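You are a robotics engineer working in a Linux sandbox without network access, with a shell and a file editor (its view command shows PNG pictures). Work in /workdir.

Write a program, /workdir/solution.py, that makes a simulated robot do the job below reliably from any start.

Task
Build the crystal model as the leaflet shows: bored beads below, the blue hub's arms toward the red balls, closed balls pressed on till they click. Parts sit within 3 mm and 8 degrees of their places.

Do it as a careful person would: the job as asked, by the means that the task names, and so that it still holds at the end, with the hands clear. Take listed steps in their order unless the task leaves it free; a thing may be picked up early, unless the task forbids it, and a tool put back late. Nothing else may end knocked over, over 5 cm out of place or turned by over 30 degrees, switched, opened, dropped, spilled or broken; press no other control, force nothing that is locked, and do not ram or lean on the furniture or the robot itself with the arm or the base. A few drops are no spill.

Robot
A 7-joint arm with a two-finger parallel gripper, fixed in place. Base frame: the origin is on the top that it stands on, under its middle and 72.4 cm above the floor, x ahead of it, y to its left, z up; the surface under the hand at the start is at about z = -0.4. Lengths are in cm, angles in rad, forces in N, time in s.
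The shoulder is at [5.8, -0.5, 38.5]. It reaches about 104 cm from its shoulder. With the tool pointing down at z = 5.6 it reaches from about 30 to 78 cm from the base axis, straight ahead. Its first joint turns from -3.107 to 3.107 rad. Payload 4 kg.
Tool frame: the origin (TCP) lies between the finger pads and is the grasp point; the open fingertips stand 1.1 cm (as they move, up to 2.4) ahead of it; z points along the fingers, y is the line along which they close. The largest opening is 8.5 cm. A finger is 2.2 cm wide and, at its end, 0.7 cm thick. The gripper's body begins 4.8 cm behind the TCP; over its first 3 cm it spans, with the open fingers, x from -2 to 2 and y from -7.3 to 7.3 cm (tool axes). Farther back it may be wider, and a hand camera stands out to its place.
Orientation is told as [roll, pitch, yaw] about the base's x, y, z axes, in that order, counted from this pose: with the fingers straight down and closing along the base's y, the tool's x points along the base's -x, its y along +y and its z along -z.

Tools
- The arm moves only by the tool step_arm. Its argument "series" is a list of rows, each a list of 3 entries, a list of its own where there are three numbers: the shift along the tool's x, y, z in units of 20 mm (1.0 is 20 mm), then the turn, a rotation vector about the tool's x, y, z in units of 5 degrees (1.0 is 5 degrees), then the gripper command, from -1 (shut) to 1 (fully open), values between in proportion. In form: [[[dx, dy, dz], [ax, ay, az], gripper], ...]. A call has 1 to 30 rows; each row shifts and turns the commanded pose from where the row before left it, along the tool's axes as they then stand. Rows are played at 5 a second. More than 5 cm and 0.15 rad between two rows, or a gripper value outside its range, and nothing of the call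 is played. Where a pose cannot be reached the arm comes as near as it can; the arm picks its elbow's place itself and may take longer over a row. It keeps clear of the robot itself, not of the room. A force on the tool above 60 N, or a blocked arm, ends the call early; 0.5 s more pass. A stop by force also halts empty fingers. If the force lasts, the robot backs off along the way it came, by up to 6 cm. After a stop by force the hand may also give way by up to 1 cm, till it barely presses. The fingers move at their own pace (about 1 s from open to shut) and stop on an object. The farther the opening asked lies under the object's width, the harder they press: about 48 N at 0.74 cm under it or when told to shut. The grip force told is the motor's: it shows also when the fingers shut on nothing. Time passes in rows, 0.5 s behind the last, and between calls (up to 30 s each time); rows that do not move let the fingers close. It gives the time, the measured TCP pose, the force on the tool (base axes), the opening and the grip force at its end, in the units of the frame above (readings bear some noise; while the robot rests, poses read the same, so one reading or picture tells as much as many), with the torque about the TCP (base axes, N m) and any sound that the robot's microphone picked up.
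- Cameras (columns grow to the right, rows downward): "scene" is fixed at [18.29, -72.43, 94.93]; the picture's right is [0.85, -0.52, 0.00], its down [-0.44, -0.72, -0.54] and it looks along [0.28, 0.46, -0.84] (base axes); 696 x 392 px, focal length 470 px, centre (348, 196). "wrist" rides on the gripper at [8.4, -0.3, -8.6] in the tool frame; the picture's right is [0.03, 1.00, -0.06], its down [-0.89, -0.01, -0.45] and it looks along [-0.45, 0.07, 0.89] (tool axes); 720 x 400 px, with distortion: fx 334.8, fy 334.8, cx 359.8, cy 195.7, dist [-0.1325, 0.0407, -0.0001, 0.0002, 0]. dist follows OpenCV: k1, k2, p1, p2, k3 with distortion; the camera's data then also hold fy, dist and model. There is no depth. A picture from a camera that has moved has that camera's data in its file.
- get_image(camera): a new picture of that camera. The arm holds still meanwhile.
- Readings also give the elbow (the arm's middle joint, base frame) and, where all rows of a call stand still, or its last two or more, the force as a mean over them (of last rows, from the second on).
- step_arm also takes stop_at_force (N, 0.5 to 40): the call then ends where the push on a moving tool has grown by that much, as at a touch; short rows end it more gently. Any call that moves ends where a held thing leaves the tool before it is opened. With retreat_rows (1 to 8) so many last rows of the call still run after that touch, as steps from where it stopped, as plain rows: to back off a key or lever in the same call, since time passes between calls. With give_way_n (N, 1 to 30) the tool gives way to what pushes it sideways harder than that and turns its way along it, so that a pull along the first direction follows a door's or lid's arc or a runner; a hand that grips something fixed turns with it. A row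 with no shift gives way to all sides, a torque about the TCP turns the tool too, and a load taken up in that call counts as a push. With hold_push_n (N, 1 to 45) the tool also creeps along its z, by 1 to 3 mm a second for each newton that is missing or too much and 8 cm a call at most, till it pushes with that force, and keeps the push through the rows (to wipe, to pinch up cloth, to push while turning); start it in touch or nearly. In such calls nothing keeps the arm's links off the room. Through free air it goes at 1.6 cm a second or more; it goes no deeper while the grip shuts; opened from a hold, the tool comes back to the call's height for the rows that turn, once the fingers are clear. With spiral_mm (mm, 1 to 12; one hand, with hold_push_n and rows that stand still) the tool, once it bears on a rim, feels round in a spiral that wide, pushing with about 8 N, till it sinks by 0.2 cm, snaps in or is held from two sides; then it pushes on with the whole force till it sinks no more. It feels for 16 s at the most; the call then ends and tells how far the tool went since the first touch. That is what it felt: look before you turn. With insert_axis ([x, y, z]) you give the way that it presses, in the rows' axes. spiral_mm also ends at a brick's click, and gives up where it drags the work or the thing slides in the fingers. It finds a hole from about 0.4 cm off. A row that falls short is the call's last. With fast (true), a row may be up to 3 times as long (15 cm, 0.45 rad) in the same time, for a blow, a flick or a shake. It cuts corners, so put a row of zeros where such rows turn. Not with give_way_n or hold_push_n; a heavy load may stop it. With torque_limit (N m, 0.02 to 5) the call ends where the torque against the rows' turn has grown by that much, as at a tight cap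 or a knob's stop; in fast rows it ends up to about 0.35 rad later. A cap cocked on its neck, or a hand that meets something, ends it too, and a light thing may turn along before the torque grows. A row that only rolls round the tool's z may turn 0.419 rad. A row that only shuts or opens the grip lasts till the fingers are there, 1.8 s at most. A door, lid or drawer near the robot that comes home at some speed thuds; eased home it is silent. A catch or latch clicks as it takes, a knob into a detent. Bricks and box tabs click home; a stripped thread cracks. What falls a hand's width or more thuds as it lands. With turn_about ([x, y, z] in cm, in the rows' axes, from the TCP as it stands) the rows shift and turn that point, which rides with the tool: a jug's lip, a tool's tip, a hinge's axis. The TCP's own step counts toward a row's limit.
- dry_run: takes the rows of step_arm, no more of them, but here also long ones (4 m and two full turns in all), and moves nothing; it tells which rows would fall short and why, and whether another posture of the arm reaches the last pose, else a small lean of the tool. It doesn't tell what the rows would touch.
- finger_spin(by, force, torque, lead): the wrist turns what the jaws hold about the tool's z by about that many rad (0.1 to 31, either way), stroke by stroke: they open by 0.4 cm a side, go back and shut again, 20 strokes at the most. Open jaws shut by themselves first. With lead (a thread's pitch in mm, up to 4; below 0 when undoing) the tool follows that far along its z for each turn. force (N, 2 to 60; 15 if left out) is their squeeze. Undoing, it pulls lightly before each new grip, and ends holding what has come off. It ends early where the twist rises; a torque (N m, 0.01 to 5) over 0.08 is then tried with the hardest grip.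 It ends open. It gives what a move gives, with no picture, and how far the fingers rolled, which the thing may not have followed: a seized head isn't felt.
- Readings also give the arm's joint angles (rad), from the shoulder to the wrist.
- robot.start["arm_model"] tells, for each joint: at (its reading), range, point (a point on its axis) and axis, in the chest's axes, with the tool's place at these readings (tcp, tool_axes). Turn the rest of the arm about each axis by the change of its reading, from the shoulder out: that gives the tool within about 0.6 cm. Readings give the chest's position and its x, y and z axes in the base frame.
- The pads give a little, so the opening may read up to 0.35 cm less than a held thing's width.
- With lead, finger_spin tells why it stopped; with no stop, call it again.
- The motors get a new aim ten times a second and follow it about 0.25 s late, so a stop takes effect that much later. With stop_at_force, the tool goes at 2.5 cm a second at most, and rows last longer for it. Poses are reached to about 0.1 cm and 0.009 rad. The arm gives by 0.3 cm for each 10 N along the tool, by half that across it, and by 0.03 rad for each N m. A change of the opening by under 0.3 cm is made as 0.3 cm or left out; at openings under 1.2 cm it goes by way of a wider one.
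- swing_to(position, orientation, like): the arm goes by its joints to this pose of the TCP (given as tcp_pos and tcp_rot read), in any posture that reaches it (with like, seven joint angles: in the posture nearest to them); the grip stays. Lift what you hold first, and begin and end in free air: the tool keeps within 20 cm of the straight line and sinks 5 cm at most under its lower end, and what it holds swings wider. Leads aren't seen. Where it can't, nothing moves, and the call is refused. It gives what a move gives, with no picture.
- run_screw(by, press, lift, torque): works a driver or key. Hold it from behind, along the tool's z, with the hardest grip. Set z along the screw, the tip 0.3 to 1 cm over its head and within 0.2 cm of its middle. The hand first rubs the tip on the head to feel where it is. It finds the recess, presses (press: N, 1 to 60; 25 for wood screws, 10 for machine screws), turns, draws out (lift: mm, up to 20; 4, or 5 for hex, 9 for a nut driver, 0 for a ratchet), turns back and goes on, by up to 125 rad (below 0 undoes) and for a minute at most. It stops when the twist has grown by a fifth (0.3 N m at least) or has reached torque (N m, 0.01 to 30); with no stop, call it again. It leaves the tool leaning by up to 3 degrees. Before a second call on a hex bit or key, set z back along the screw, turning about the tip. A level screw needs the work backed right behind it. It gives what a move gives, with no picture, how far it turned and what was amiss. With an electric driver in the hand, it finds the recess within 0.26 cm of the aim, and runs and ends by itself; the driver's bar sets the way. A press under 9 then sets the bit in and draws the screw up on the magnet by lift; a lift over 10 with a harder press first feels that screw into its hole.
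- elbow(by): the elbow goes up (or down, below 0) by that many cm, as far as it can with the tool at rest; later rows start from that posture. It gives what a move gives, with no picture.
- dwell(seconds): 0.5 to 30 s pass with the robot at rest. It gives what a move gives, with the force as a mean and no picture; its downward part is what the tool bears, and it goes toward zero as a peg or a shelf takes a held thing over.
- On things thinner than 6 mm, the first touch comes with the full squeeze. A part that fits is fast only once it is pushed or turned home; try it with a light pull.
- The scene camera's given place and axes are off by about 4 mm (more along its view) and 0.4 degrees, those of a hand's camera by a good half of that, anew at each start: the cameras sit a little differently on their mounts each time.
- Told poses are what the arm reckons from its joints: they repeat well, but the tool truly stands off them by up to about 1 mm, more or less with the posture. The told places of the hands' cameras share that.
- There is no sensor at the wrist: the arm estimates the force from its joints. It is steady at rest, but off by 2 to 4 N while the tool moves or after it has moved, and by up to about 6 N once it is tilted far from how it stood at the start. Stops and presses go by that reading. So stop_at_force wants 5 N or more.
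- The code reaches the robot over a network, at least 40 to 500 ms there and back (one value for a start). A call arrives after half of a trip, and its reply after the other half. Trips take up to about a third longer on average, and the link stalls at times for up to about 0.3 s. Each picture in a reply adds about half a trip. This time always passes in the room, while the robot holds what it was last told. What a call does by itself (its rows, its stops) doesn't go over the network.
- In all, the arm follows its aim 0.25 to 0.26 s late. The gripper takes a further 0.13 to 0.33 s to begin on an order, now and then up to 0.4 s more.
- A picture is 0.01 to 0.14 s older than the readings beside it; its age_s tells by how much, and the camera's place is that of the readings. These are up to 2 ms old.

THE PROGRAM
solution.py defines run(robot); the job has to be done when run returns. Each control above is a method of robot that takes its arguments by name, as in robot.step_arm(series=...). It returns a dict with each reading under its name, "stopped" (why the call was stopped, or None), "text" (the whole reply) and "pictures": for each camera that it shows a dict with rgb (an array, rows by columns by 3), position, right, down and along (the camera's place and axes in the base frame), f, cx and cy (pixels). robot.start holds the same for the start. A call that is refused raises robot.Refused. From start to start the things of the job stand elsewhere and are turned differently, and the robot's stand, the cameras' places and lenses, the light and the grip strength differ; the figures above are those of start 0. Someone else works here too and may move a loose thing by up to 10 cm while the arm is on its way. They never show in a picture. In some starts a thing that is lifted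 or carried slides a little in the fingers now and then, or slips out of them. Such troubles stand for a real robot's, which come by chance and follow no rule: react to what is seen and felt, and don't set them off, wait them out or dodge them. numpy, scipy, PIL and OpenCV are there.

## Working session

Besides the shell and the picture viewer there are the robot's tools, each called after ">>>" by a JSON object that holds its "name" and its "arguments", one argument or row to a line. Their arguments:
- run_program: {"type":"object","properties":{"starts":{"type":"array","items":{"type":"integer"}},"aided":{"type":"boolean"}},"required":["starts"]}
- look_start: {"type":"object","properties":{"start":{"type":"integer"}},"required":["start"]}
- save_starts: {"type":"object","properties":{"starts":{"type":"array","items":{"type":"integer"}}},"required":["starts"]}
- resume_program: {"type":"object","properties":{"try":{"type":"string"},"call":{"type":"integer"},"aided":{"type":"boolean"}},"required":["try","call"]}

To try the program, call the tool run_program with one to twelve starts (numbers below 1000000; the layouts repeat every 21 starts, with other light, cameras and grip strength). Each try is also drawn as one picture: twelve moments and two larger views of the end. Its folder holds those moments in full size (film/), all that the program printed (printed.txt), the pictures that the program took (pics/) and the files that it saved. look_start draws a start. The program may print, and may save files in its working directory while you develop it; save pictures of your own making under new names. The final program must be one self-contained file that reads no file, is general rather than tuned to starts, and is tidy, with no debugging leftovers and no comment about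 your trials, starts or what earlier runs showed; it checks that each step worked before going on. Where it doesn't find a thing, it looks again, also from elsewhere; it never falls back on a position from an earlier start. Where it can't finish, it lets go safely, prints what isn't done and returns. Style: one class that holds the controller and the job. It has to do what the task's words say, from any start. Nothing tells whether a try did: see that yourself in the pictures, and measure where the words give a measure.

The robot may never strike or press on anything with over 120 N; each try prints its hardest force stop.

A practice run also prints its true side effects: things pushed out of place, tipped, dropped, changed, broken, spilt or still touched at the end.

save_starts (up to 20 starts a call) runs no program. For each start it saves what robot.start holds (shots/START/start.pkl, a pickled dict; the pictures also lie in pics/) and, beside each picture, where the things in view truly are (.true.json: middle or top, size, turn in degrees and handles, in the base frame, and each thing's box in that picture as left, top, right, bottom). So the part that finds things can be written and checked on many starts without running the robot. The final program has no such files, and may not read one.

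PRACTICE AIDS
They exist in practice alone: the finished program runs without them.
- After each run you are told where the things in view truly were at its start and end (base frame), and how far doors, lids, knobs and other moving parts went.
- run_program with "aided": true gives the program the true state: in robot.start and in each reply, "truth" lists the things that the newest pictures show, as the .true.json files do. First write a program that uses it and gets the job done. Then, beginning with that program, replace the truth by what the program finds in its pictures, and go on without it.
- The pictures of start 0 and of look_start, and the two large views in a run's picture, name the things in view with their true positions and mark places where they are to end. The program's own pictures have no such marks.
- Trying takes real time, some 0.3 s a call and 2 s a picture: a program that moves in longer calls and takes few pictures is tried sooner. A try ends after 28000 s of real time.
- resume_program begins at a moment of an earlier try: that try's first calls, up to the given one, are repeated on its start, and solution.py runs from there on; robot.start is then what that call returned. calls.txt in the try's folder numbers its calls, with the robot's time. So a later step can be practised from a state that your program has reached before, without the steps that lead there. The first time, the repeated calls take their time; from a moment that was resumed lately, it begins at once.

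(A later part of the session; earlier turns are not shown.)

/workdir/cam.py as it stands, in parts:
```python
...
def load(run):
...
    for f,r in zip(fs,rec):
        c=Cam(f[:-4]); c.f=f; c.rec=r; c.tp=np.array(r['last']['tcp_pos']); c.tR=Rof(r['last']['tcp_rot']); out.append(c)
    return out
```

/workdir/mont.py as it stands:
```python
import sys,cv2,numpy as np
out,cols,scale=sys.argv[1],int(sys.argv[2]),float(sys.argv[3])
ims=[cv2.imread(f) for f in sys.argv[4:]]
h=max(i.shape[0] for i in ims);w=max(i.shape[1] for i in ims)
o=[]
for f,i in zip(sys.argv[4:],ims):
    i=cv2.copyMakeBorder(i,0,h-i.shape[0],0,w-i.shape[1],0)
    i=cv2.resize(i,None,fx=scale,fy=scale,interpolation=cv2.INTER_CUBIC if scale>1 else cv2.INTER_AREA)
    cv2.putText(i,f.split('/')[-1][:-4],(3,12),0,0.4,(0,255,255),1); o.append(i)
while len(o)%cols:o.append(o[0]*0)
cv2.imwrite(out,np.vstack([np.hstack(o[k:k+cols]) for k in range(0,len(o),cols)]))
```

```bash
cd /workdir && cat exp.py && cat solution.py && cat tv.py && cat tv2.py && cat cam.py && cat tab.py tab2.py && nproc && free -g
```

```text
import numpy as np, time, os, pickle
from scipy.spatial.transform import Rotation as Rot
np.set_printoptions(precision=3,suppress=True,linewidth=200)
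R0=np.diag([-1.,1,-1])
def Rof(r): return Rot.from_euler('xyz',r).as_matrix()@R0
def rpy(R): return Rot.from_matrix(R@R0).as_euler('xyz')
LOG=open('log.txt','w')
def log(*a): print(*a,file=LOG,flush=True)
STD=['stopped', 'text', 'clock', 'tcp_pos', 'tcp_rot', 'ft_force', 'wrist_torque', 'finger_gap', 'grasp_force', 'joint angles', 'elbow', "joints allow a turn about the tool's z of", 'chest position', 'chest axes', 'truth', 'pictures']
class C:
    def __init__(s,robot):
        s.r=robot; s.last=robot.start; s.g=1.0; s.truth=robot.start.get('truth')
    def pose(s): return np.array(s.last['tcp_pos']),Rof(s.last['tcp_rot'])
    def step(s,rows,tag='',**kw):
        t=time.time()
        o=s.last=s.r.step_arm(series=rows,**kw)
        log(tag,'%.1fs'%(time.time()-t),o['clock'],o['tcp_pos'],o['tcp_rot'],'F',o['ft_force'],'gap',o['finger_gap'],o['grasp_force'],o['stopped'] or '',{k:v for k,v in o.items() if k not in STD} or '')
        return o
    def move(s,p,R,v=3,tag='move',**kw):
        p0,Ra=s.pose(); p=np.array(p,float)
        rv=Rot.from_matrix(Ra.T@R).as_rotvec()
        n=int(max(1,np.ceil(np.linalg.norm(p-p0)/v),np.ceil(np.linalg.norm(rv)/0.12)))
        rows=[];Rc=Ra
        for i in range(n):
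            rows.append([list(Rc.T@(p-p0)/n/2),list(np.degrees(rv)/n/5),s.g]); Rc=Rc@Rot.from_rotvec(rv/n).as_matrix()
        for k in range(0,n,30): o=s.step(rows[k:k+30],tag+str(p.round(2)),**kw)
        return o
    def still(s,n=1,tag='still',**kw): return s.step([[[0,0,0],[0,0,0],s.g]]*n,tag,**kw)
    def grip(s,w): s.g=w/4.25-1; return s.still(1,'grip')
    def look(s,cam='wrist'):
        o=s.r.get_image(camera=cam); s.truth=o.get('truth'); log('img',o['pictures'][cam]['position']); return o
    def near(s,p):
        t=min(s.truth,key=lambda t:np.linalg.norm(np.array(t['centre'])-p)); log('  TRUE',t['name'],t['centre'],t['yaw'],t['tilt'],[(b['centre'],b['yaw']) for b in s.truth if 'base' in b['name']]); return t

Z=np.array([0,0,1.]); SH=np.array([6,0,38.5])
def wrap(a): return (a+np.pi)%(2*np.pi)-np.pi
def split(p,R):
    z=R[:,2]; ax=np.cross(-Z,z); n=np.linalg.norm(ax); v=ax/max(n,1e-9)*np.arctan2(n,-z[2])
    U=Rot.from_rotvec(-v).as_matrix()@R; w=p-31*z-SH
    return v,wrap(np.arctan2(U[1,0],U[0,0])-np.arctan2(w[1],w[0]))
def join(p,v,s):
    L=Rot.from_rotvec(v).as_matrix(); w=p+31*L[:,2]-SH
    return L@Rot.from_rotvec(Z*(s+np.arctan2(w[1],w[0])+np.pi)).as_matrix()@R0
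class D(C):
    def __init__(s,robot):
        super().__init__(robot); s.p,s.R=s.pose()
    def go(s,p,R,v=4,tag='go',**kw):
        p=np.array(p,float); v0,s0=split(s.p,s.R); v1,s1=split(p,R)
        n=int(max(1,np.ceil(np.linalg.norm(p-s.p)/v)))
        while True:
            P=[s.p+(p-s.p)*t for t in np.linspace(0,1,n+1)]
            Rs=[join(q,v0+(v1-v0)*t,s0+(s1-s0)*t) for q,t in zip(P,np.linspace(0,1,n+1))]
            rv=[Rot.from_matrix(a.T@b).as_rotvec() for a,b in zip(Rs,Rs[1:])]
            if np.linalg.norm(rv,axis=1).max()<0.145: break
            n+=1
        rows=[[list(Rs[i].T@(P[i+1]-P[i])/2),list(np.degrees(rv[i])/5),s.g] for i in range(n)]
        for k in range(0,n,30): o=s.step(rows[k:k+30],tag+str(p.round(2)),**kw)
        s.p,s.R=p,R
        if o['stopped']: s.p,s.R=s.pose()
        log('   q',o['joint angles'],'spin %.2f'%s1,o['elbow'])
        return o
    def view(s,target,dist,d,zmin=19):
        d=np.array(d,float);d/=np.linalg.norm(d); best=None; s0=split(s.p,s.R)[1]
        al=np.array([-0.33,0.07,0.94]); cp=np.array([8.4,-.3,-8.6])
        for lean in np.radians([0,15,30,45,60]):
          for la in np.arange(0,6.28,0.5236)[:1 if lean==0 else 99]:
            L=Rot.from_rotvec(lean*np.array([np.cos(la),np.sin(la),0])).as_matrix()
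            for y in np.arange(0,6.28,0.2618):
                R=L@Rof([0,0,y]); p=target-R@(cp+al*dist); w=p-31*R[:,2]-SH
                if np.hypot(*w[:2])<27 or np.linalg.norm(w)>70 or p[2]<zmin: continue
                if R[:2,2]@w[:2]/np.hypot(*w[:2])<-0.3 and np.linalg.norm(w)>40: continue
                sp=split(p,R)[1]
                if abs(sp)>2.7-lean: continue
                c=np.arccos(np.clip(-R@al@d,-1,1))+0.4*lean+0.05*abs(sp-s0)
                if best is None or c<best[0]: best=(c,p,R)
        if best: s.go(*best[1:]); return s.look()
    def look(s,cam='wrist'):
        o=super().look(cam)
        s.rec=getattr(s,'rec',[])+[dict(cam=cam,pos=o['pictures'][cam]['position'],last={k:v for k,v in s.last.items() if k not in('pictures','truth')},truth=s.truth)]
        pickle.dump(s.rec,open('rec.pkl','wb')); return o
import sys; sys.path.insert(0,'/workdir')
from exp import *
def run(robot):
    c=D(robot); S=robot.start['pictures']['scene']
    c.go([40,-40,40],Rof([0,0,1]))
    m=S['position']+S['along']*48
    z=S['down']; 
    for a,g in ((0,1),(0,-.3),(0,-1),(1.57,-.3),(3.14,-.3),(3.14,1),(3.14,-.7)):
        x=Rot.from_rotvec(z*a).apply(-S['along']); R=np.c_[x,np.cross(z,x),z]
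        c.g=g
        if a==0: c.go(m+z*8,R)
        else:
            rv=Rot.from_matrix(c.R.T@R).as_rotvec(); c.step([[[0,0,0],list(np.degrees(rv)/5/12),g]]*12); c.R=R
        c.still(); c.look('scene')
import core as K, numpy as np, time, cv2
from cam import load,Cam
from numpy.linalg import norm
def views(run):
    cs=[c for c in load(run) if 'wrist' in c.f]
    g=K.white_gains(Cam(f'data/{run}/pics/000_wrist').rgb); vs=[]
    for c in cs:
        v=K.make_view(dict(c.d,rgb=c.rgb),g); v.c=c; vs.append(v)
        h=K.hand_spheres(c.rec['last']['finger_gap'],c.tR.T@(c.p-c.tp)); h[:,:3]=c.tp+h[:,:3]@c.tR.T; K.hide(v,h)
    th={tuple(t['centre']):t for c in cs for t in c.rec['truth']}
    return vs,list(th.values())
def calib(vs):
    ss=[s for v in vs for col in('red','green') for s in K.find_spheres(v,col) if abs(s.centre[2]-1.5)<2+.06*s.distance and s.rim>.7]
    gs=[g for g in K.group_sightings(ss) if len(g)>2]
    e=K.calibrate(gs)
    for v in vs: K.correct_mount(v,e)
    return e
if __name__=='__main__':
  for r in (0,1,2,3,8,14):
    vs,th=views(f'007_start{r}'); t=time.time()
    e=calib(vs[:9]); print(r,e.round(4),'%.1fs'%(time.time()-t)); print(' ',calib(vs).round(4))
    for v in vs: K.correct_mount(v,e)
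    ss=[s for v in vs for col in('red','green','blue') for s in K.find_spheres(v,col) if abs(s.centre[2]-1.5)<2+.06*s.distance]
    E=[];res=[];ds=[];false=[]
    for g in K.group_sightings(ss):
        c=K.centre_of(g); t=min(th,key=lambda t:norm(c-t['centre'])); d=c-t['centre']
        if norm(d)>.5 or len(g)<2: false.append((g[0].colour,len(g),round(norm(d),1),round(g[0].rim,2),round(g[0].size))); continue
        E.append(d)
        for s in g:
            if s.colour=='blue': continue
            res.append(norm(np.cross(c-s.view.position,s.ray))); ds.append(s.size-s.view.f*K.RADIUS[s.colour]/np.sqrt(norm(c-s.view.position)**2-K.RADIUS[s.colour]**2))
        if g[0].colour=='blue': print('  hub',d,[(round(s.rim,2),round(float(norm(c-s.view.position)/s.distance*1.2),2)) for s in g][:6])
    print('  n',len(E),'mean',np.mean(E,0),'sd',np.std(E,0),'ray res',np.percentile(res,[50,90]),'size',np.percentile(ds,[10,50,90]),'false',len(false),[f for f in false if f[1]>1 or f[2]<3])
from tv import *
for r in (0,1,2,3,8,14):
    vs,th=views(f'007_start{r}'); e=calib(vs[:9])
    for v in vs: K.correct_mount(v,e)
    b=[t for t in th if 'base' in t['name']][0]; T=b['centre'][2]-7.2
    t=time.time(); B=K.find_base(vs[:6],T); print(r,'base',B[:3]-b['centre']+[0,0,7.2],K.wrap(np.degrees(B[3])-b['yaw'],90).round(1),'%.1fs'%(time.time()-t))
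    t=time.time()
    for v in vs[6:9]: p,q=K.fit_base([v],B+[.3,-.3,0,.02]); print('     ',p-B,round(q,2))
    print('  %.1fs'%(time.time()-t))
    t=time.time(); print('  boards',[np.r_[p[:2],np.degrees(p[3])].round(1) for p in K.find_boards(vs[:6],T)],'%.1fs'%(time.time()-t))
    t=time.time(); print('  leaflet',K.find_leaflet(vs[:9],T),'%.1fs'%(time.time()-t))
    ss=[s for v in vs for col in('red','green','blue') for s in K.find_spheres(v,col) if abs(s.centre[2]-2)<2+.06*s.distance]
    out=[]
    for g in K.group_sightings(ss):
        c=K.centre_of(g); t=min(th,key=lambda t:norm(c-t['centre']))
        if norm(c-t['centre'])>.5: continue
        if g[0].colour=='blue':
            t0=time.time(); F=K.fit_hub([s.view for s in g[:3]],c); print('  hub',t['yaw'],t['tilt'],np.degrees(K.angle(F[:,2],K.UP)).round(1),F[:,2],K.wrap(np.degrees(np.arctan2(F[1,0],F[0,0]))-t['yaw'],90).round(1),F[2,:2],'%.1fs'%(time.time()-t0),[np.degrees(K.angle(K.fit_hub([s.view],s.centre)[:,2],F[:,2])).round(1) for s in g[:3]]); continue
        ev=[K.hole_evidence(s) for s in g]; d=sum(a*w for a,w in ev); w=sum(w for a,w in ev); h=K.find_hole(d,w)
        out.append((t['name'][-4:],t['tilt'],round(float((d/(w+.01)).max()),2),None if h is None else round(float(np.degrees(K.angle(h,-K.UP))))))
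    print('  ',sorted(out))
import json,numpy as np,cv2
class Cam:
    def __init__(s,f):
        d=json.load(open(f+'.json')); s.d=d
        s.rgb=cv2.imread(f+'.png')[:,:,::-1].copy()
        s.p=np.array(d['position']); s.R=np.array([d['right'],d['down'],d['along']])
        s.K=np.array([[d['f'],0,d['cx']],[0,d.get('fy',d['f']),d['cy']],[0,0,1]]); s.dist=np.array(d.get('dist',[0]*5),float)
    def ray(s,uv):
        n=cv2.undistortPointsIter(np.array(uv,float).reshape(-1,1,2),s.K,s.dist,None,None,(3,30,1e-9)).reshape(-1,2)
        r=np.c_[n,np.ones(len(n))]@s.R
        return (r/np.linalg.norm(r,axis=1)[:,None]).squeeze()
    def proj(s,P):
        q=(np.array(P,float).reshape(-1,3)-s.p)@s.R.T
        return cv2.projectPoints(q,np.zeros(3),np.zeros(3),s.K,s.dist)[0].reshape(-1,2).squeeze()
def tri(cs,uvs):
    A=np.zeros((3,3));b=np.zeros(3)
    for c,uv in zip(cs,uvs):
        r=c.ray(uv);M=np.eye(3)-np.outer(r,r);A+=M;b+=M@c.p
    P=np.linalg.solve(A,b)
    return P,[np.linalg.norm(c.proj(P)-uv).round(1) for c,uv in zip(cs,uvs)]
import glob,pickle
from scipy.spatial.transform import Rotation as Rot
np.set_printoptions(precision=3,suppress=True,linewidth=200)
def Rof(r): return Rot.from_euler('xyz',r).as_matrix()@np.diag([-1.,1,-1])
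def load(run):
    fs=sorted(glob.glob(f'/workdir/data/{run}/pics/*.png'))[2:]
    rec=pickle.load(open(f'/workdir/data/{run}/rec.pkl','rb')); out=[]
    for f,r in zip(fs,rec):
        c=Cam(f[:-4]); c.f=f; c.rec=r; c.tp=np.array(r['last']['tcp_pos']); c.tR=Rof(r['last']['tcp_rot']); out.append(c)
    return out
import json,glob,pickle,numpy as np
for s in range(21):
    try: d=pickle.load(open(f'shots/{s}/start.pkl','rb'))
    except: continue
    th={}
    for c in ('scene','wrist'):
        for t in json.load(open(f'shots/{s}/pics/000_{c}.true.json'))['things']:
            th[(t['name'],tuple(t['centre']))]=t
    print('START',s,d['tcp_pos'],d['tcp_rot'],'cam',d['pictures']['scene']['position'],d['pictures']['scene']['f'],d['pictures']['wrist']['f'],len(th))
    for k,t in th.items():
        print('   %-20s'%t['name'],t['centre'],'yaw',t['yaw'],'tilt',t['tilt'],t['foot_top_z'],'r=%.0f'%np.hypot(*t['centre'][:2]), {a:b for a,b in t.items() if a not in('name','centre','size','yaw','tilt','foot_top_z','box')})
import json,glob,pickle,numpy as np,os
for s in sorted(int(x) for x in os.listdir('shots')):
    try: d=pickle.load(open(f'shots/{s}/start.pkl','rb'))
    except: continue
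    th={}
    for c in ('scene','wrist'):
        for t in json.load(open(f'shots/{s}/pics/000_{c}.true.json'))['things']:
            th[(t['name'],tuple(t['centre']))]=t
    b=[t for t in th.values() if 'base' in t['name']][0]
    parts=[t for t in th.values() if t['name'].split()[0] in('red','green','blue')]
    print('S',s,'n',len(parts),'base',b['centre'],b['yaw'],'| tilted',[(t['name'],t['tilt'],round(np.hypot(*t['centre'][:2]))) for t in parts if t['tilt']>2],'| far',[(t['name'],round(np.hypot(*t['centre'][:2]))) for t in parts if np.hypot(*t['centre'][:2])>80],'| near',[round(np.hypot(*t['centre'][:2])) for t in parts if np.hypot(*t['centre'][:2])<26])
2
               total        used        free      shared  buff/cache   available
Mem:               3           0           3           0           0           3
Swap:              0           0           0
```

```bash
cd /workdir && python tab2.py | head -22; ls data/* data/007_start0/pics | head -100; cat data/006_start0/log.txt | cut -c1-230 | head -150
```

```text
S 0 n 15 base [48.7, -30.7, 6.8] 172.0 | tilted [('green bead', 90, 100)] | far [('green bead', 100), ('blue hub', 94)] | near [25]
S 1 n 15 base [37.0, -28.3, 6.4] -6.0 | tilted [('green ball', 102, 58)] | far [('green ball', 83), ('red ball', 86)] | near [18, 23]
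S 2 n 13 base [31.6, -31.1, 6.6] -21.0 | tilted [('red ball', 61, 39), ('red ball', 124, 53)] | far [('green bead', 86)] | near [25, 24]
S 3 n 15 base [26.5, 28.6, 7.1] 102.0 | tilted [('green ball', 3, 62), ('red ball', 102, 71)] | far [] | near [20, 24]
S 4 n 15 base [59.3, -18.1, 6.4] 26.0 | tilted [('green bead', 90, 35)] | far [('green ball', 96), ('red ball', 99)] | near []
S 5 n 15 base [45.7, -23.4, 6.8] -9.0 | tilted [] | far [('green bead', 95), ('blue hub', 88), ('green ball', 85)] | near []
S 6 n 15 base [48.7, -14.3, 6.3] -173.0 | tilted [('green bead', 126, 44)] | far [('red ball', 90)] | near []
S 7 n 15 base [39.0, -6.8, 7.0] -71.0 | tilted [('green bead', 3, 21)] | far [] | near [18, 21]
S 8 n 15 base [43.7, -7.2, 7.1] -127.0 | tilted [('green bead', 108, 31), ('green ball', 145, 82)] | far [('green ball', 82)] | near [24]
S 9 n 15 base [49.2, -27.1, 6.4] -24.0 | tilted [] | far [('green bead', 94), ('blue hub', 89), ('red ball', 98)] | near [25]
S 10 n 15 base [42.6, -36.3, 6.4] 158.0 | tilted [] | far [('blue hub', 90), ('red ball', 96), ('red ball', 88)] | near []
S 11 n 15 base [44.6, -22.6, 7.1] 13.0 | tilted [('green bead', 72, 45)] | far [('green bead', 90), ('green ball', 80), ('red ball', 82)] | near [25]
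S 12 n 15 base [38.5, 14.2, 6.9] -139.0 | tilted [] | far [] | near [24, 19, 24, 23]
S 13 n 15 base [52.8, -17.0, 7.0] -52.0 | tilted [('red ball', 71, 70)] | far [('blue hub', 82), ('green ball', 84)] | near []
S 14 n 15 base [53.0, 6.9, 7.0] 41.0 | tilted [('blue hub', 61, 66)] | far [('green bead', 85), ('green ball', 91), ('red ball', 94)] | near []
S 15 n 15 base [55.1, -21.5, 6.8] -73.0 | tilted [] | far [('green bead', 92), ('blue hub', 96)] | near []
S 16 n 13 base [36.0, -23.6, 6.4] -6.0 | tilted [] | far [('green ball', 83), ('red ball', 83)] | near [22]
S 18 n 15 base [38.5, -5.0, 7.0] -47.0 | tilted [] | far [] | near [25, 16, 18, 24]
S 19 n 14 base [48.5, -7.8, 6.5] 22.0 | tilted [] | far [('red ball', 86)] | near []
S 20 n 15 base [41.1, -23.3, 6.3] 98.0 | tilted [] | far [('green bead', 84), ('blue hub', 86)] | near []
S 21 n 15 base [48.7, -30.7, 6.8] 172.0 | tilted [('green bead', 90, 100)] | far [('green bead', 100), ('blue hub', 94)] | near [25]
S 22 n 15 base [37.0, -28.3, 6.4] -6.0 | tilted [('green ball', 102, 58)] | far [('green ball', 83), ('red ball', 86)] | near [18, 23]
data/005_start0:
calls.txt
film
film.png
pics
printed.txt
solution.py

data/006_start0:
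calls.txt
film
film.png
log.txt
pics
printed.txt
solution.py

data/007_start0:
calls.txt
film
film.png
log.txt
pics
printed.txt
rec.pkl
solution.py

data/007_start0/pics:
000_scene.json
000_scene.png
000_wrist.json
000_wrist.png
002_wrist.json
002_wrist.png
005_wrist.json
005_wrist.png
007_wrist.json
007_wrist.png
010_wrist.json
010_wrist.png
012_wrist.json
012_wrist.png
014_wrist.json
014_wrist.png
015_scene.json
015_scene.png
017_wrist.json
017_wrist.png
020_wrist.json
020_wrist.png
022_wrist.json
022_wrist.png
025_wrist.json
025_wrist.png
027_wrist.json
027_wrist.png
029_wrist.json
029_wrist.png
033_wrist.json
033_wrist.png
035_wrist.json
035_wrist.png
037_wrist.json
037_wrist.png
039_wrist.json
039_wrist.png
047_scene.json
047_scene.png
050_scene.json
050_scene.png
053_scene.json
053_scene.png
056_scene.json
056_scene.png

data/007_start1:
calls.txt
film
film.png
log.txt
pics
printed.txt
rec.pkl
solution.py

data/007_start14:
calls.txt
film
film.png
log.txt
pics
printed.txt
rec.pkl
solution.py

data/007_start2:
calls.txt
film
film.png
log.txt
move[ 33.2 -37.7  20. ] 0.8s 2.0 [33.23, -37.71, 19.95] [0.001, 0.0, 0.002] F [0.6, -0.2, -0.2] gap 8.51 0.1  
still 0.3s 2.8 [33.19, -37.67, 19.98] [-0.002, 0.0, 0.002] F [0.9, 0.9, 0.0] gap 8.51 0.0  {'mean force': [0.74, 0.61, -0.17]}
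still 0.3s 3.6 [33.18, -37.66, 19.96] [-0.002, 0.0, 0.002] F [0.8, 0.8, 0.0] gap 8.51 0.1  {'mean force': [0.84, 0.84, 0.04]}
move[ 33.2 -37.7  20. ] 0.3s 4.4 [33.19, -37.66, 19.97] [-0.002, 0.0, 0.002] F [0.9, 0.9, 0.0] gap 8.51 0.1  
move[ 33.2 -37.7  20. ] 0.4s 5.2 [33.31, -37.72, 20.08] [-0.002, 0.0, 0.002] F [1.7, -0.2, -0.1] gap 8.51 0.1  
img [ 24.86 -37.96  28.61]
img [ 24.86 -37.96  28.61]
move[ 33.25 -37.7   20.  ] 0.4s 6.3 [33.13, -37.74, 19.94] [0.007, -0.004, -0.009] F [1.5, -0.6, -0.5] gap 8.51 0.1  
move[ 33.3 -37.7  20. ] 0.4s 7.1 [33.33, -37.7, 20.07] [-0.002, 0.0, 0.002] F [1.1, 0.4, -0.5] gap 8.51 0.1  
move[ 33.2 -37.7  20. ] 0.5s 8.4 [33.2, -37.73, 19.97] [-0.002, 0.0, 0.002] F [1.8, 0.8, -1.1] gap 5.53 0.1  
move[ 33.2  -37.7    6.13] 0.7s 10.0 [33.15, -37.68, 6.06] [0.002, 0.007, 0.002] F [1.1, 1.0, 0.0] gap 5.53 0.0  
img [ 24.77 -37.91  14.63]
move[ 33.2  -37.7    2.53] 0.9s 12.2 [33.18, -37.69, 2.59] [-0.002, 0.0, 0.002] F [-0.2, -1.5, -2.1] gap 5.53 0.1  
img [ 24.75 -37.95  11.13]
grip 0.9s 13.9 [33.22, -37.66, 2.62] [0.003, -0.004, -0.007] F [0.2, -0.3, -1.1] gap 3.31 47.5  {'mean force': [0.27, -0.62, -1.17]}
img [ 24.78 -37.91  11.14]
  TRUE green bead [33.2, -37.6, 1.1] 1.0 0 [([48.7, -30.7, 6.8], 172.0)]
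move[ 33.2 -37.7  20. ] 1.3s 16.0 [33.24, -37.68, 20.04] [-0.002, 0.005, 0.002] F [1.3, -0.4, 0.3] gap 3.31 47.7  
img [ 24.87 -37.95  28.61]
  TRUE green bead [33.2, -37.7, 18.6] 2.0 1 [([48.7, -30.7, 6.8], 172.0)]
move[ 43.2  -34.96  18.98] 0.9s 17.6 [43.22, -34.86, 18.93] [0.002, -0.004, 0.001] F [0.3, -0.8, -0.2] gap 3.31 47.9  
img [ 34.77 -35.15  27.47]
move[ 43.2  -34.96  17.48] 0.6s 18.6 [43.23, -34.99, 17.53] [-0.002, 0.0, 0.002] F [-0.4, -0.3, -0.3] gap 3.31 47.5  
move[ 43.2  -34.96  17.48] 0.5s 19.4 [43.14, -34.92, 17.53] [-0.004, 0.002, 0.002] F [-0.5, 0.2, -1.3] gap 3.31 47.6  
img [ 34.74 -35.16  26.09]
  TRUE green bead [43.2, -34.9, 16.0] 2.0 1 [([48.7, -30.7, 6.8], 172.0)]
move[ 43.2  -34.96  16.98] 0.6s 20.5 [43.19, -35.05, 16.94] [0.005, -0.002, 0.0] F [-0.2, -1.3, -0.7] gap 3.31 47.3  
move[ 43.2  -34.96  16.68] 0.5s 21.3 [43.15, -34.89, 16.72] [0.003, -0.002, 0.002] F [-1.5, -0.4, -1.2] gap 3.31 47.8  
move[ 43.2  -34.96  16.38] 0.6s 22.1 [43.14, -35.01, 16.63] [-0.004, 0.007, 0.0] F [-4.1, -0.3, 6.4] gap 3.31 47.5  
move[ 43.2  -34.96  15.98] 0.8s 23.1 [43.13, -35.01, 15.7] [0.0, -0.002, 0.0] F [-4.0, -0.9, 2.0] gap 3.31 47.8  
move[ 43.2  -34.96  14.98] 1.0s 24.4 [43.1, -35.02, 15.58] [0.0, -0.005, 0.0] F [-2.9, -1.4, 1.9] gap 3.31 47.3 stopped in row 2: the force on the tool changed by as much as was asked; the commanded pose now lies on the row's line
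move[ 43.2  -34.96  13.98] 0.9s 25.6 [43.1, -35.02, 15.57] [0.0, -0.005, 0.0] F [-3.2, -1.4, 2.2] gap 3.31 47.9 stopped in row 3: the force on the tool changed by as much as was asked; the commanded pose now lies on the row's line
move[ 43.2  -34.96  11.98] 0.9s 26.7 [43.1, -35.02, 15.55] [0.0, -0.005, 0.0] F [-3.2, -1.6, 2.1] gap 3.31 47.8 stopped in row 3: the force on the tool changed by as much as was asked; the commanded pose now lies on the row's line
move[ 43.2  -34.96   9.98] 0.8s 27.9 [43.1, -35.02, 15.54] [0.0, -0.005, 0.0] F [-3.4, -1.6, 2.4] gap 3.31 48.2 stopped in row 3: the force on the tool changed by as much as was asked; the commanded pose now lies on the row's line
img [ 34.67 -35.26  24.04]
  TRUE green bead [43.1, -35.0, 14.1] 2.0 6 [([48.7, -30.7, 6.8], 172.0)]
move[ 43.2  -34.96   5.98] 0.9s 29.3 [43.1, -35.02, 15.53] [0.004, -0.002, -0.004] F [-5.1, -1.2, 2.3] gap 3.31 48.0 stopped in row 3: the force on the tool changed by as much as was asked; the commanded pose now lies on the row's
move[ 43.2  -34.96   5.98] 1.0s 30.5 [43.12, -35.0, 15.53] [0.004, -0.002, -0.004] F [-5.1, -1.4, 2.0] gap 3.31 48.1 stopped in row 2: the force on the tool changed by as much as was asked; the commanded pose now lies on the row's
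move[ 43.12 -35.    16.03] 0.6s 31.3 [43.12, -34.93, 15.89] [-0.004, 0.009, -0.005] F [-4.7, -2.0, -0.5] gap 3.31 47.8  
img [ 34.78 -35.1   24.5 ]
img [ 18.29 -72.43  94.93]
grip 1.0s 33.2 [43.12, -34.93, 15.87] [-0.006, 0.009, -0.005] F [-0.5, -1.0, -0.5] gap 4.39 0.0  {'mean force': [-0.87, -1.1, -0.32]}
move[ 43.2  -34.96  18.98] 0.4s 34.2 [43.32, -34.95, 19.22] [-0.004, -0.003, 0.004] F [0.6, 0.1, -0.7] gap 4.39 0.1  
img [ 34.88 -35.22  27.71]
  TRUE green bead [43.0, -34.9, 4.0] 24.0 0 [([48.6, -30.7, 6.8], 172.0)]
move[ 62.4 -35.3  20. ] 0.9s 36.5 [62.46, -35.26, 19.99] [0.007, 0.006, -0.501] F [0.3, 0.9, -0.2] gap 5.47 0.0  
move[ 62.4  -35.3    6.18] 0.7s 38.3 [62.48, -35.34, 6.14] [-0.004, -0.005, -0.499] F [0.9, 1.1, -0.1] gap 5.47 0.1  
img [ 54.94 -31.5   14.65]
move[ 62.4  -35.3    2.58] 1.1s 40.5 [62.43, -35.36, 2.73] [0.007, -0.007, -0.499] F [-0.6, -1.3, 1.5] gap 5.47 0.4  
img [ 54.84 -31.57  11.21]
grip 2.3s 42.2 [62.58, -35.41, 3.06] [0.007, -0.005, -0.497] F [0.3, -0.7, 4.9] gap 3.37 47.9  {'mean force': [-0.23, -0.71, 4.22]}
img [ 55.   -31.64  11.57]
  TRUE green ball [62.4, -35.2, 1.2] 15.0 1 [([48.6, -30.7, 6.8], 172.0)]
move[ 62.4 -35.3  20. ] 1.7s 44.2 [62.28, -35.25, 19.56] [-0.002, 0.005, -0.497] F [-0.6, -0.1, -0.8] gap 3.37 48.2  
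img [ 54.81 -31.46  28.18]
  TRUE green ball [62.0, -35.1, 17.7] 15.0 2 [([48.6, -30.7, 6.8], 172.0)]
move[ 43.2  -34.96  18.98] 1.7s 46.3 [43.24, -34.76, 19.0] [0.002, -0.005, -0.009] F [-0.2, -1.0, -0.9] gap 3.37 47.9  
img [ 34.79 -34.93  27.47]
move[ 43.2  -34.96  17.48] 0.6s 47.3 [43.19, -35.02, 17.43] [0.0, 0.005, 0.005] F [0.7, 0.3, -0.5] gap 3.37 48.0  
move[ 43.2  -34.96  17.48] 0.6s 48.1 [43.29, -34.92, 17.55] [-0.003, -0.002, -0.003] F [0.3, -0.1, 0.2] gap 3.37 47.4  
img [ 34.87 -35.12  26.1 ]
  TRUE green ball [43.0, -34.9, 15.7] 43.0 2 [([48.6, -30.7, 6.8], 172.0)]
move[ 43.2  -34.96  14.98] 2.5s 51.1 [43.19, -34.94, 16.04] [-0.002, 0.002, -0.002] F [0.2, -0.1, 0.6] gap 3.37 47.5 stopped in row 11: the force on the tool changed by as much as was asked; the commanded pose now lies on the row'
img [ 34.8  -35.17  24.57]
  TRUE green ball [42.9, -34.9, 14.2] 43.0 2 [([48.6, -30.7, 6.8], 172.0)]
still 20.0s 68.4 [42.85, -34.86, 16.01] [-0.007, -0.003, -0.01] F [1.0, -2.1, 6.4] gap 3.37 47.2  {'mean force': [-0.1, 0.11, 7.07], 'the tool went since the first touch': [-0.34, 0.09, -0.01]}
img [ 34.43 -34.96  24.54]
  TRUE green ball [42.6, -34.8, 14.2] 43.0 2 [([48.4, -30.8, 6.8], 170.0)]
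still 1.8s 70.2 [42.89, -34.87, 15.87] [-0.002, -0.005, -0.011] F [-4.5, 2.8, 29.7] gap 3.37 47.8  {'mean force': [-3.18, 1.72, 24.37], 'heard': 'snap'}
img [ 34.42 -35.04  24.38]
  TRUE green ball [42.6, -34.8, 14.0] 43.0 2 [([48.4, -30.8, 6.8], 170.0)]
still 1.8s 72.0 [42.89, -34.87, 15.81] [0.003, -0.007, -0.011] F [-7.4, 6.0, 44.0] gap 3.37 48.2  {'mean force': [-7.18, 5.55, 41.87]}
img [ 34.41 -35.07  24.3 ]
  TRUE green ball [42.6, -34.8, 14.0] 42.0 2 [([48.4, -30.8, 6.8], 170.0)]
grip 1.6s 73.8 [42.94, -34.87, 15.78] [0.003, -0.009, -0.011] F [0.7, -0.4, -0.5] gap 4.39 0.0  {'mean force': [-0.2, -0.63, -0.4]}
move[ 43.2  -34.96  19.98] 0.6s 74.8 [42.94, -34.67, 17.5] [-0.002, 0.012, 0.004] F [-0.2, 0.4, -0.3] gap 4.39 0.0  
img [ 34.61 -34.91  26.13]
  TRUE green ball [42.6, -34.8, 14.0] 42.0 0 [([48.4, -30.8, 6.8], 170.0)]
move[ 29.8 -12.4  20. ] 1.1s 77.4 [29.9, -12.31, 19.94] [-0.005, -0.004, -0.004] F [1.2, -0.2, 0.3] gap 5.53 0.0  
move[ 29.8  -12.4    5.98] 0.8s 79.0 [29.74, -12.35, 5.96] [0.005, 0.003, -0.004] F [-0.7, 0.1, -0.3] gap 5.53 0.0  
img [ 21.34 -12.64  14.54]
move[ 29.8  -12.4    2.38] 0.9s 81.2 [29.89, -12.46, 2.41] [0.003, 0.002, 0.006] F [1.2, 0.5, 0.6] gap 5.53 0.2  
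img [ 21.49 -12.77  10.95]
grip 0.8s 83.1 [29.89, -12.41, 2.41] [0.002, -0.003, 0.005] F [-0.6, -0.1, 0.9] gap 0.0 38.6  {'mean force': [-0.22, 0.08, 0.85]}
img [ 21.42 -12.71  10.92]
  TRUE red ball [31.6, -2.6, 1.0] -35.0 0 [([48.3, -30.8, 6.8], 170.0)]
move[ 29.8 -12.4  20. ] 1.1s 85.2 [29.74, -12.34, 19.96] [-0.002, 0.004, 0.004] F [0.8, 1.4, -0.2] gap 0.0 38.4  
img [ 21.42 -12.65  28.56]
  TRUE green bead [20.6, -17.0, 2.3] 86.0 0 [([48.3, -30.8, 6.8], 170.0)]
move[ 43.75 -30.    19.98] 1.3s 87.7 [43.69, -30.14, 20.02] [0.002, 0.002, 0.377] F [-0.8, -0.5, 0.3] gap 0.0 38.3  
move[ 43.75 -30.    13.98] 0.7s 88.9 [43.83, -29.93, 13.94] [-0.005, -0.004, 0.386] F [1.3, 0.0, 0.2] gap 0.0 38.0  
img [ 36.09 -33.32  22.46]
move[ 43.75 -30.    12.48] 0.5s 89.8 [43.71, -30.1, 12.5] [0.002, 0.002, 0.384] F [0.5, -1.6, -0.4] gap 0.0 38.2  
move[ 43.75 -30.    12.48] 0.4s 90.7 [43.79, -29.95, 12.53] [0.002, 0.002, 0.386] F [0.4, -1.5, -0.5] gap 0.0 38.1  
img [ 36.1  -33.35  21.06]
  TRUE green ball [42.5, -34.8, 14.0] 42.0 0 [([48.3, -30.8, 6.8], 170.0)]
move[ 43.75 -30.    11.98] 0.6s 91.8 [43.69, -30.07, 11.94] [-0.005, -0.003, 0.384] F [0.7, -0.2, 1.5] gap 0.0 38.6  
move[ 43.75 -30.    11.78] 0.5s 92.6 [43.77, -29.96, 11.85] [0.002, 0.002, 0.386] F [0.2, 0.6, 0.9] gap 0.0 38.8  
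move[ 43.75 -30.    11.58] 0.4s 93.4 [43.78, -30.0, 11.46] [0.002, 0.002, 0.384] F [1.3, 0.2, 0.2] gap 0.0 37.8  
move[ 43.75 -30.    11.38] 0.4s 94.2 [43.76, -29.98, 11.48] [-0.005, -0.004, 0.375] F [1.5, -0.3, -1.1] gap 0.0 38.4  
move[ 43.75 -30.    11.18] 0.6s 95.0 [43.82, -30.03, 11.39] [0.002, 0.0, 0.386] F [0.0, 0.7, 2.4] gap 0.0 38.9  
move[ 43.75 -30.    10.98] 0.8s 95.8 [43.82, -30.03, 11.39] [0.0, -0.002, 0.386] F [-0.1, 1.2, 9.9] gap 0.0 38.8  
move[ 43.75 -30.    10.78] 1.0s 96.8 [43.82, -30.02, 11.39] [-0.002, -0.002, 0.386] F [-1.8, 2.8, 21.5] gap 0.0 38.5  
move[ 43.75 -30.    10.58] 0.8s 97.8 [43.82, -30.03, 11.39] [0.0, -0.002, 0.386] F [-5.7, 6.0, 37.3] gap 0.0 38.5  
move[ 43.75 -30.    10.38] 1.0s 99.0 [43.82, -30.03, 11.39] [0.0, -0.002, 0.386] F [-9.2, 9.0, 56.7] gap 0.0 38.7  
img [ 36.12 -33.45  19.91]
  TRUE green ball [42.5, -34.8, 14.0] 42.0 0 [([48.3, -30.8, 6.8], 170.0)]
img [ 18.29 -72.43  94.93]
grip 1.8s 101.9 [43.81, -30.0, 11.38] [0.007, 0.006, 0.386] F [-0.8, -0.3, -1.8] gap 3.8 0.1  {'mean force': [-0.78, -0.35, -1.47]}
move[ 43.75 -30.    19.98] 0.7s 103.1 [43.26, -29.89, 16.95] [-0.005, 0.0, 0.379] F [0.3, -1.2, -0.4] gap 3.8 0.0  
img [ 35.58 -33.23  25.48]
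  TRUE crystal model base [48.3, -30.8, 6.8] 170.0 0 [([48.3, -30.8, 6.8], 170.0)]
```

View /workdir/start0/pics/000_scene.png

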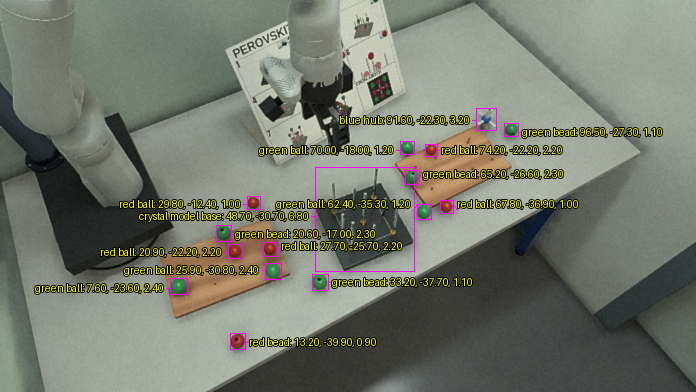

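```bash
cd /workdir && python mont.py v/m.png 2 1 data/006_start0/pics/018_wrist.png data/006_start0/pics/023_wrist.png data/006_start0/pics/026_wrist.png data/006_start0/pics/061_wrist.png data/006_start0/pics/045_wrist.png data/006_start0/pics/075_wrist.png; cat shots/0/pics/000_scene.true.json | head -c 1500; echo; python - <<'E'
import pickle
d=pickle.load(open('/workdir/shots/0/start.pkl','rb'))
print({k:v for k,v in d.items() if k not in('pictures',)})
print({k:v for k,v in d['pictures']['wrist'].items() if k!='rgb'})
E
```

```text
{"time_s": 0.0, "things": [{"name": "crystal model base", "centre": [48.7, -30.7, 6.8], "size": [17.0, 17.0, 14.4], "yaw": 172.0, "tilt": 0, "foot_top_z": [-0.4, 14.0], "box": [315, 167, 414, 271]}, {"name": "green bead", "centre": [20.6, -17.0, 2.3], "size": [3.4, 3.4, 3.1], "yaw": 86.0, "tilt": 0, "foot_top_z": [0.8, 3.9], "box": [216, 225, 231, 241]}, {"name": "green bead", "centre": [33.2, -37.7, 1.1], "size": [3.4, 3.4, 3.1], "yaw": 2.0, "tilt": 0, "foot_top_z": [-0.4, 2.7], "box": [312, 274, 328, 290]}, {"name": "green bead", "centre": [65.2, -26.6, 2.3], "size": [3.4, 3.4, 3.1], "yaw": 82.0, "tilt": 0, "foot_top_z": [0.8, 3.9], "box": [405, 170, 419, 184]}, {"name": "green bead", "centre": [96.5, -27.3, 1.1], "size": [3.4, 3.4, 3.1], "yaw": 148.0, "tilt": 90, "foot_top_z": [-1.1, 3.3], "box": [504, 123, 518, 136]}, {"name": "red bead", "centre": [13.2, -39.9, 0.9], "size": [3.0, 3.0, 2.7], "yaw": 87.0, "tilt": 0, "foot_top_z": [-0.4, 2.3], "box": [230, 333, 245, 349]}, {"name": "blue hub", "centre": [91.6, -22.3, 3.2], "size": [6.6, 6.6, 7.2], "yaw": 5.0, "tilt": 0, "foot_top_z": [-0.4, 6.7], "box": [476, 108, 496, 130]}, {"name": "green ball", "centre": [25.9, -30.8, 2.4], "size": [3.4, 3.4, 3.3], "yaw": -135.0, "tilt": 0, "foot_top_z":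 [0.8, 4.0], "box": [265, 263, 281, 279]}, {"name": "green ball", "centre": [7.6, -23.6, 2.4], "size": [3.4, 3.4, 3.3], "yaw": -45.0, "tilt": 0, "foot_top_z": [0.8, 4.0], "box": [170, 278, 187, 294]}, {"name": "green ball", "centre": [7
{'stopped': None, 'text': 'clock: 0.0\ntcp_pos: [42.29, -25.59, 32.8]\ntcp_rot: [-0.002, 0.0, 0.0]\nft_force: [0.0, 0.0, 0.0]\nwrist_torque: [0.0, 0.0, 0.0]\nfinger_gap: 8.51\ngrasp_force: 0.1\njoint angles: [-0.379, 0.396, 0.337, 1.637, -0.141, 1.131, -2.389]\nelbow: [21.1, -6.6, 77.19]\nchest position: [0.01, -0.0, 38.5]\nchest axes: [[1.0, 0.0, 0.0], [0.0, 1.0, 0.0], [0.0, 0.0, 1.0]]', 'clock': 0.0, 'tcp_pos': [42.29, -25.59, 32.8], 'tcp_rot': [-0.002, 0.0, 0.0], 'ft_force': [0.0, 0.0, 0.0], 'wrist_torque': [0.0, 0.0, 0.0], 'finger_gap': 8.51, 'grasp_force': 0.1, 'joint angles': [-0.379, 0.396, 0.337, 1.637, -0.141, 1.131, -2.389], 'elbow': [21.1, -6.6, 77.19], 'chest position': [0.01, -0.0, 38.5], 'chest axes': [[1.0, 0.0, 0.0], [0.0, 1.0, 0.0], [0.0, 0.0, 1.0]], 'arm_model': {'at': [-0.37909, 0.39671, 0.3365, 1.63782, -0.14085, 1.1301, -2.38936], 'range': [[-3.05433, 3.05433], [-2.19911, 2.19911], [-3.05433, 3.05433], [0.03491, 2.53073], [-3.05433, 3.05433], [-2.04204, 2.04204], [-3.05433, 3.05433]], 'point': [[6.0, 0.0, -12.83], [5.8, -0.5, 0.0], [13.12, -4.1, 19.41], [21.07, -6.62, 38.73], [35.25, -19.01, 29.78], [42.27, -25.54, 25.27], [42.28, -25.55, 8.53]], 'axis': [[0.0, 0.0, 1.0], [0.3701, 0.929, 0.0], [-0.3589, 0.143, -0.9224], [0.6322, 0.7642, -0.1275], [-0.6611, 0.6179, 0.4256], [0.6827, 0.7307, -0.0005], [-0.0004, 0.001, 1.0]], 'slides': [False, False, False, False, False, False, False], 'tcp': [42.29, -25.56, -5.68], 'tool_axes': [[-1.0, -0.0008, -0.0004], [-0.0008, 1.0, -0.001], [0.0004, -0.001, -1.0]]}}
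{'position': array([ 33.87, -25.83,  41.35]), 'right': array([-0.0258,  0.9977,  0.0631]), 'down': array([ 0.8926, -0.0055,  0.4508]), 'along': array([ 0.4501,  0.0679, -0.8904]), 'f': 334.8, 'cx': 359.8, 'cy': 195.7, 'fy': 334.8, 'dist': array([-1.325e-01,  4.070e-02, -1.000e-04,  2.000e-04,  0.000e+00]), 'model': 'radial', 'age_s': 0.087}
```

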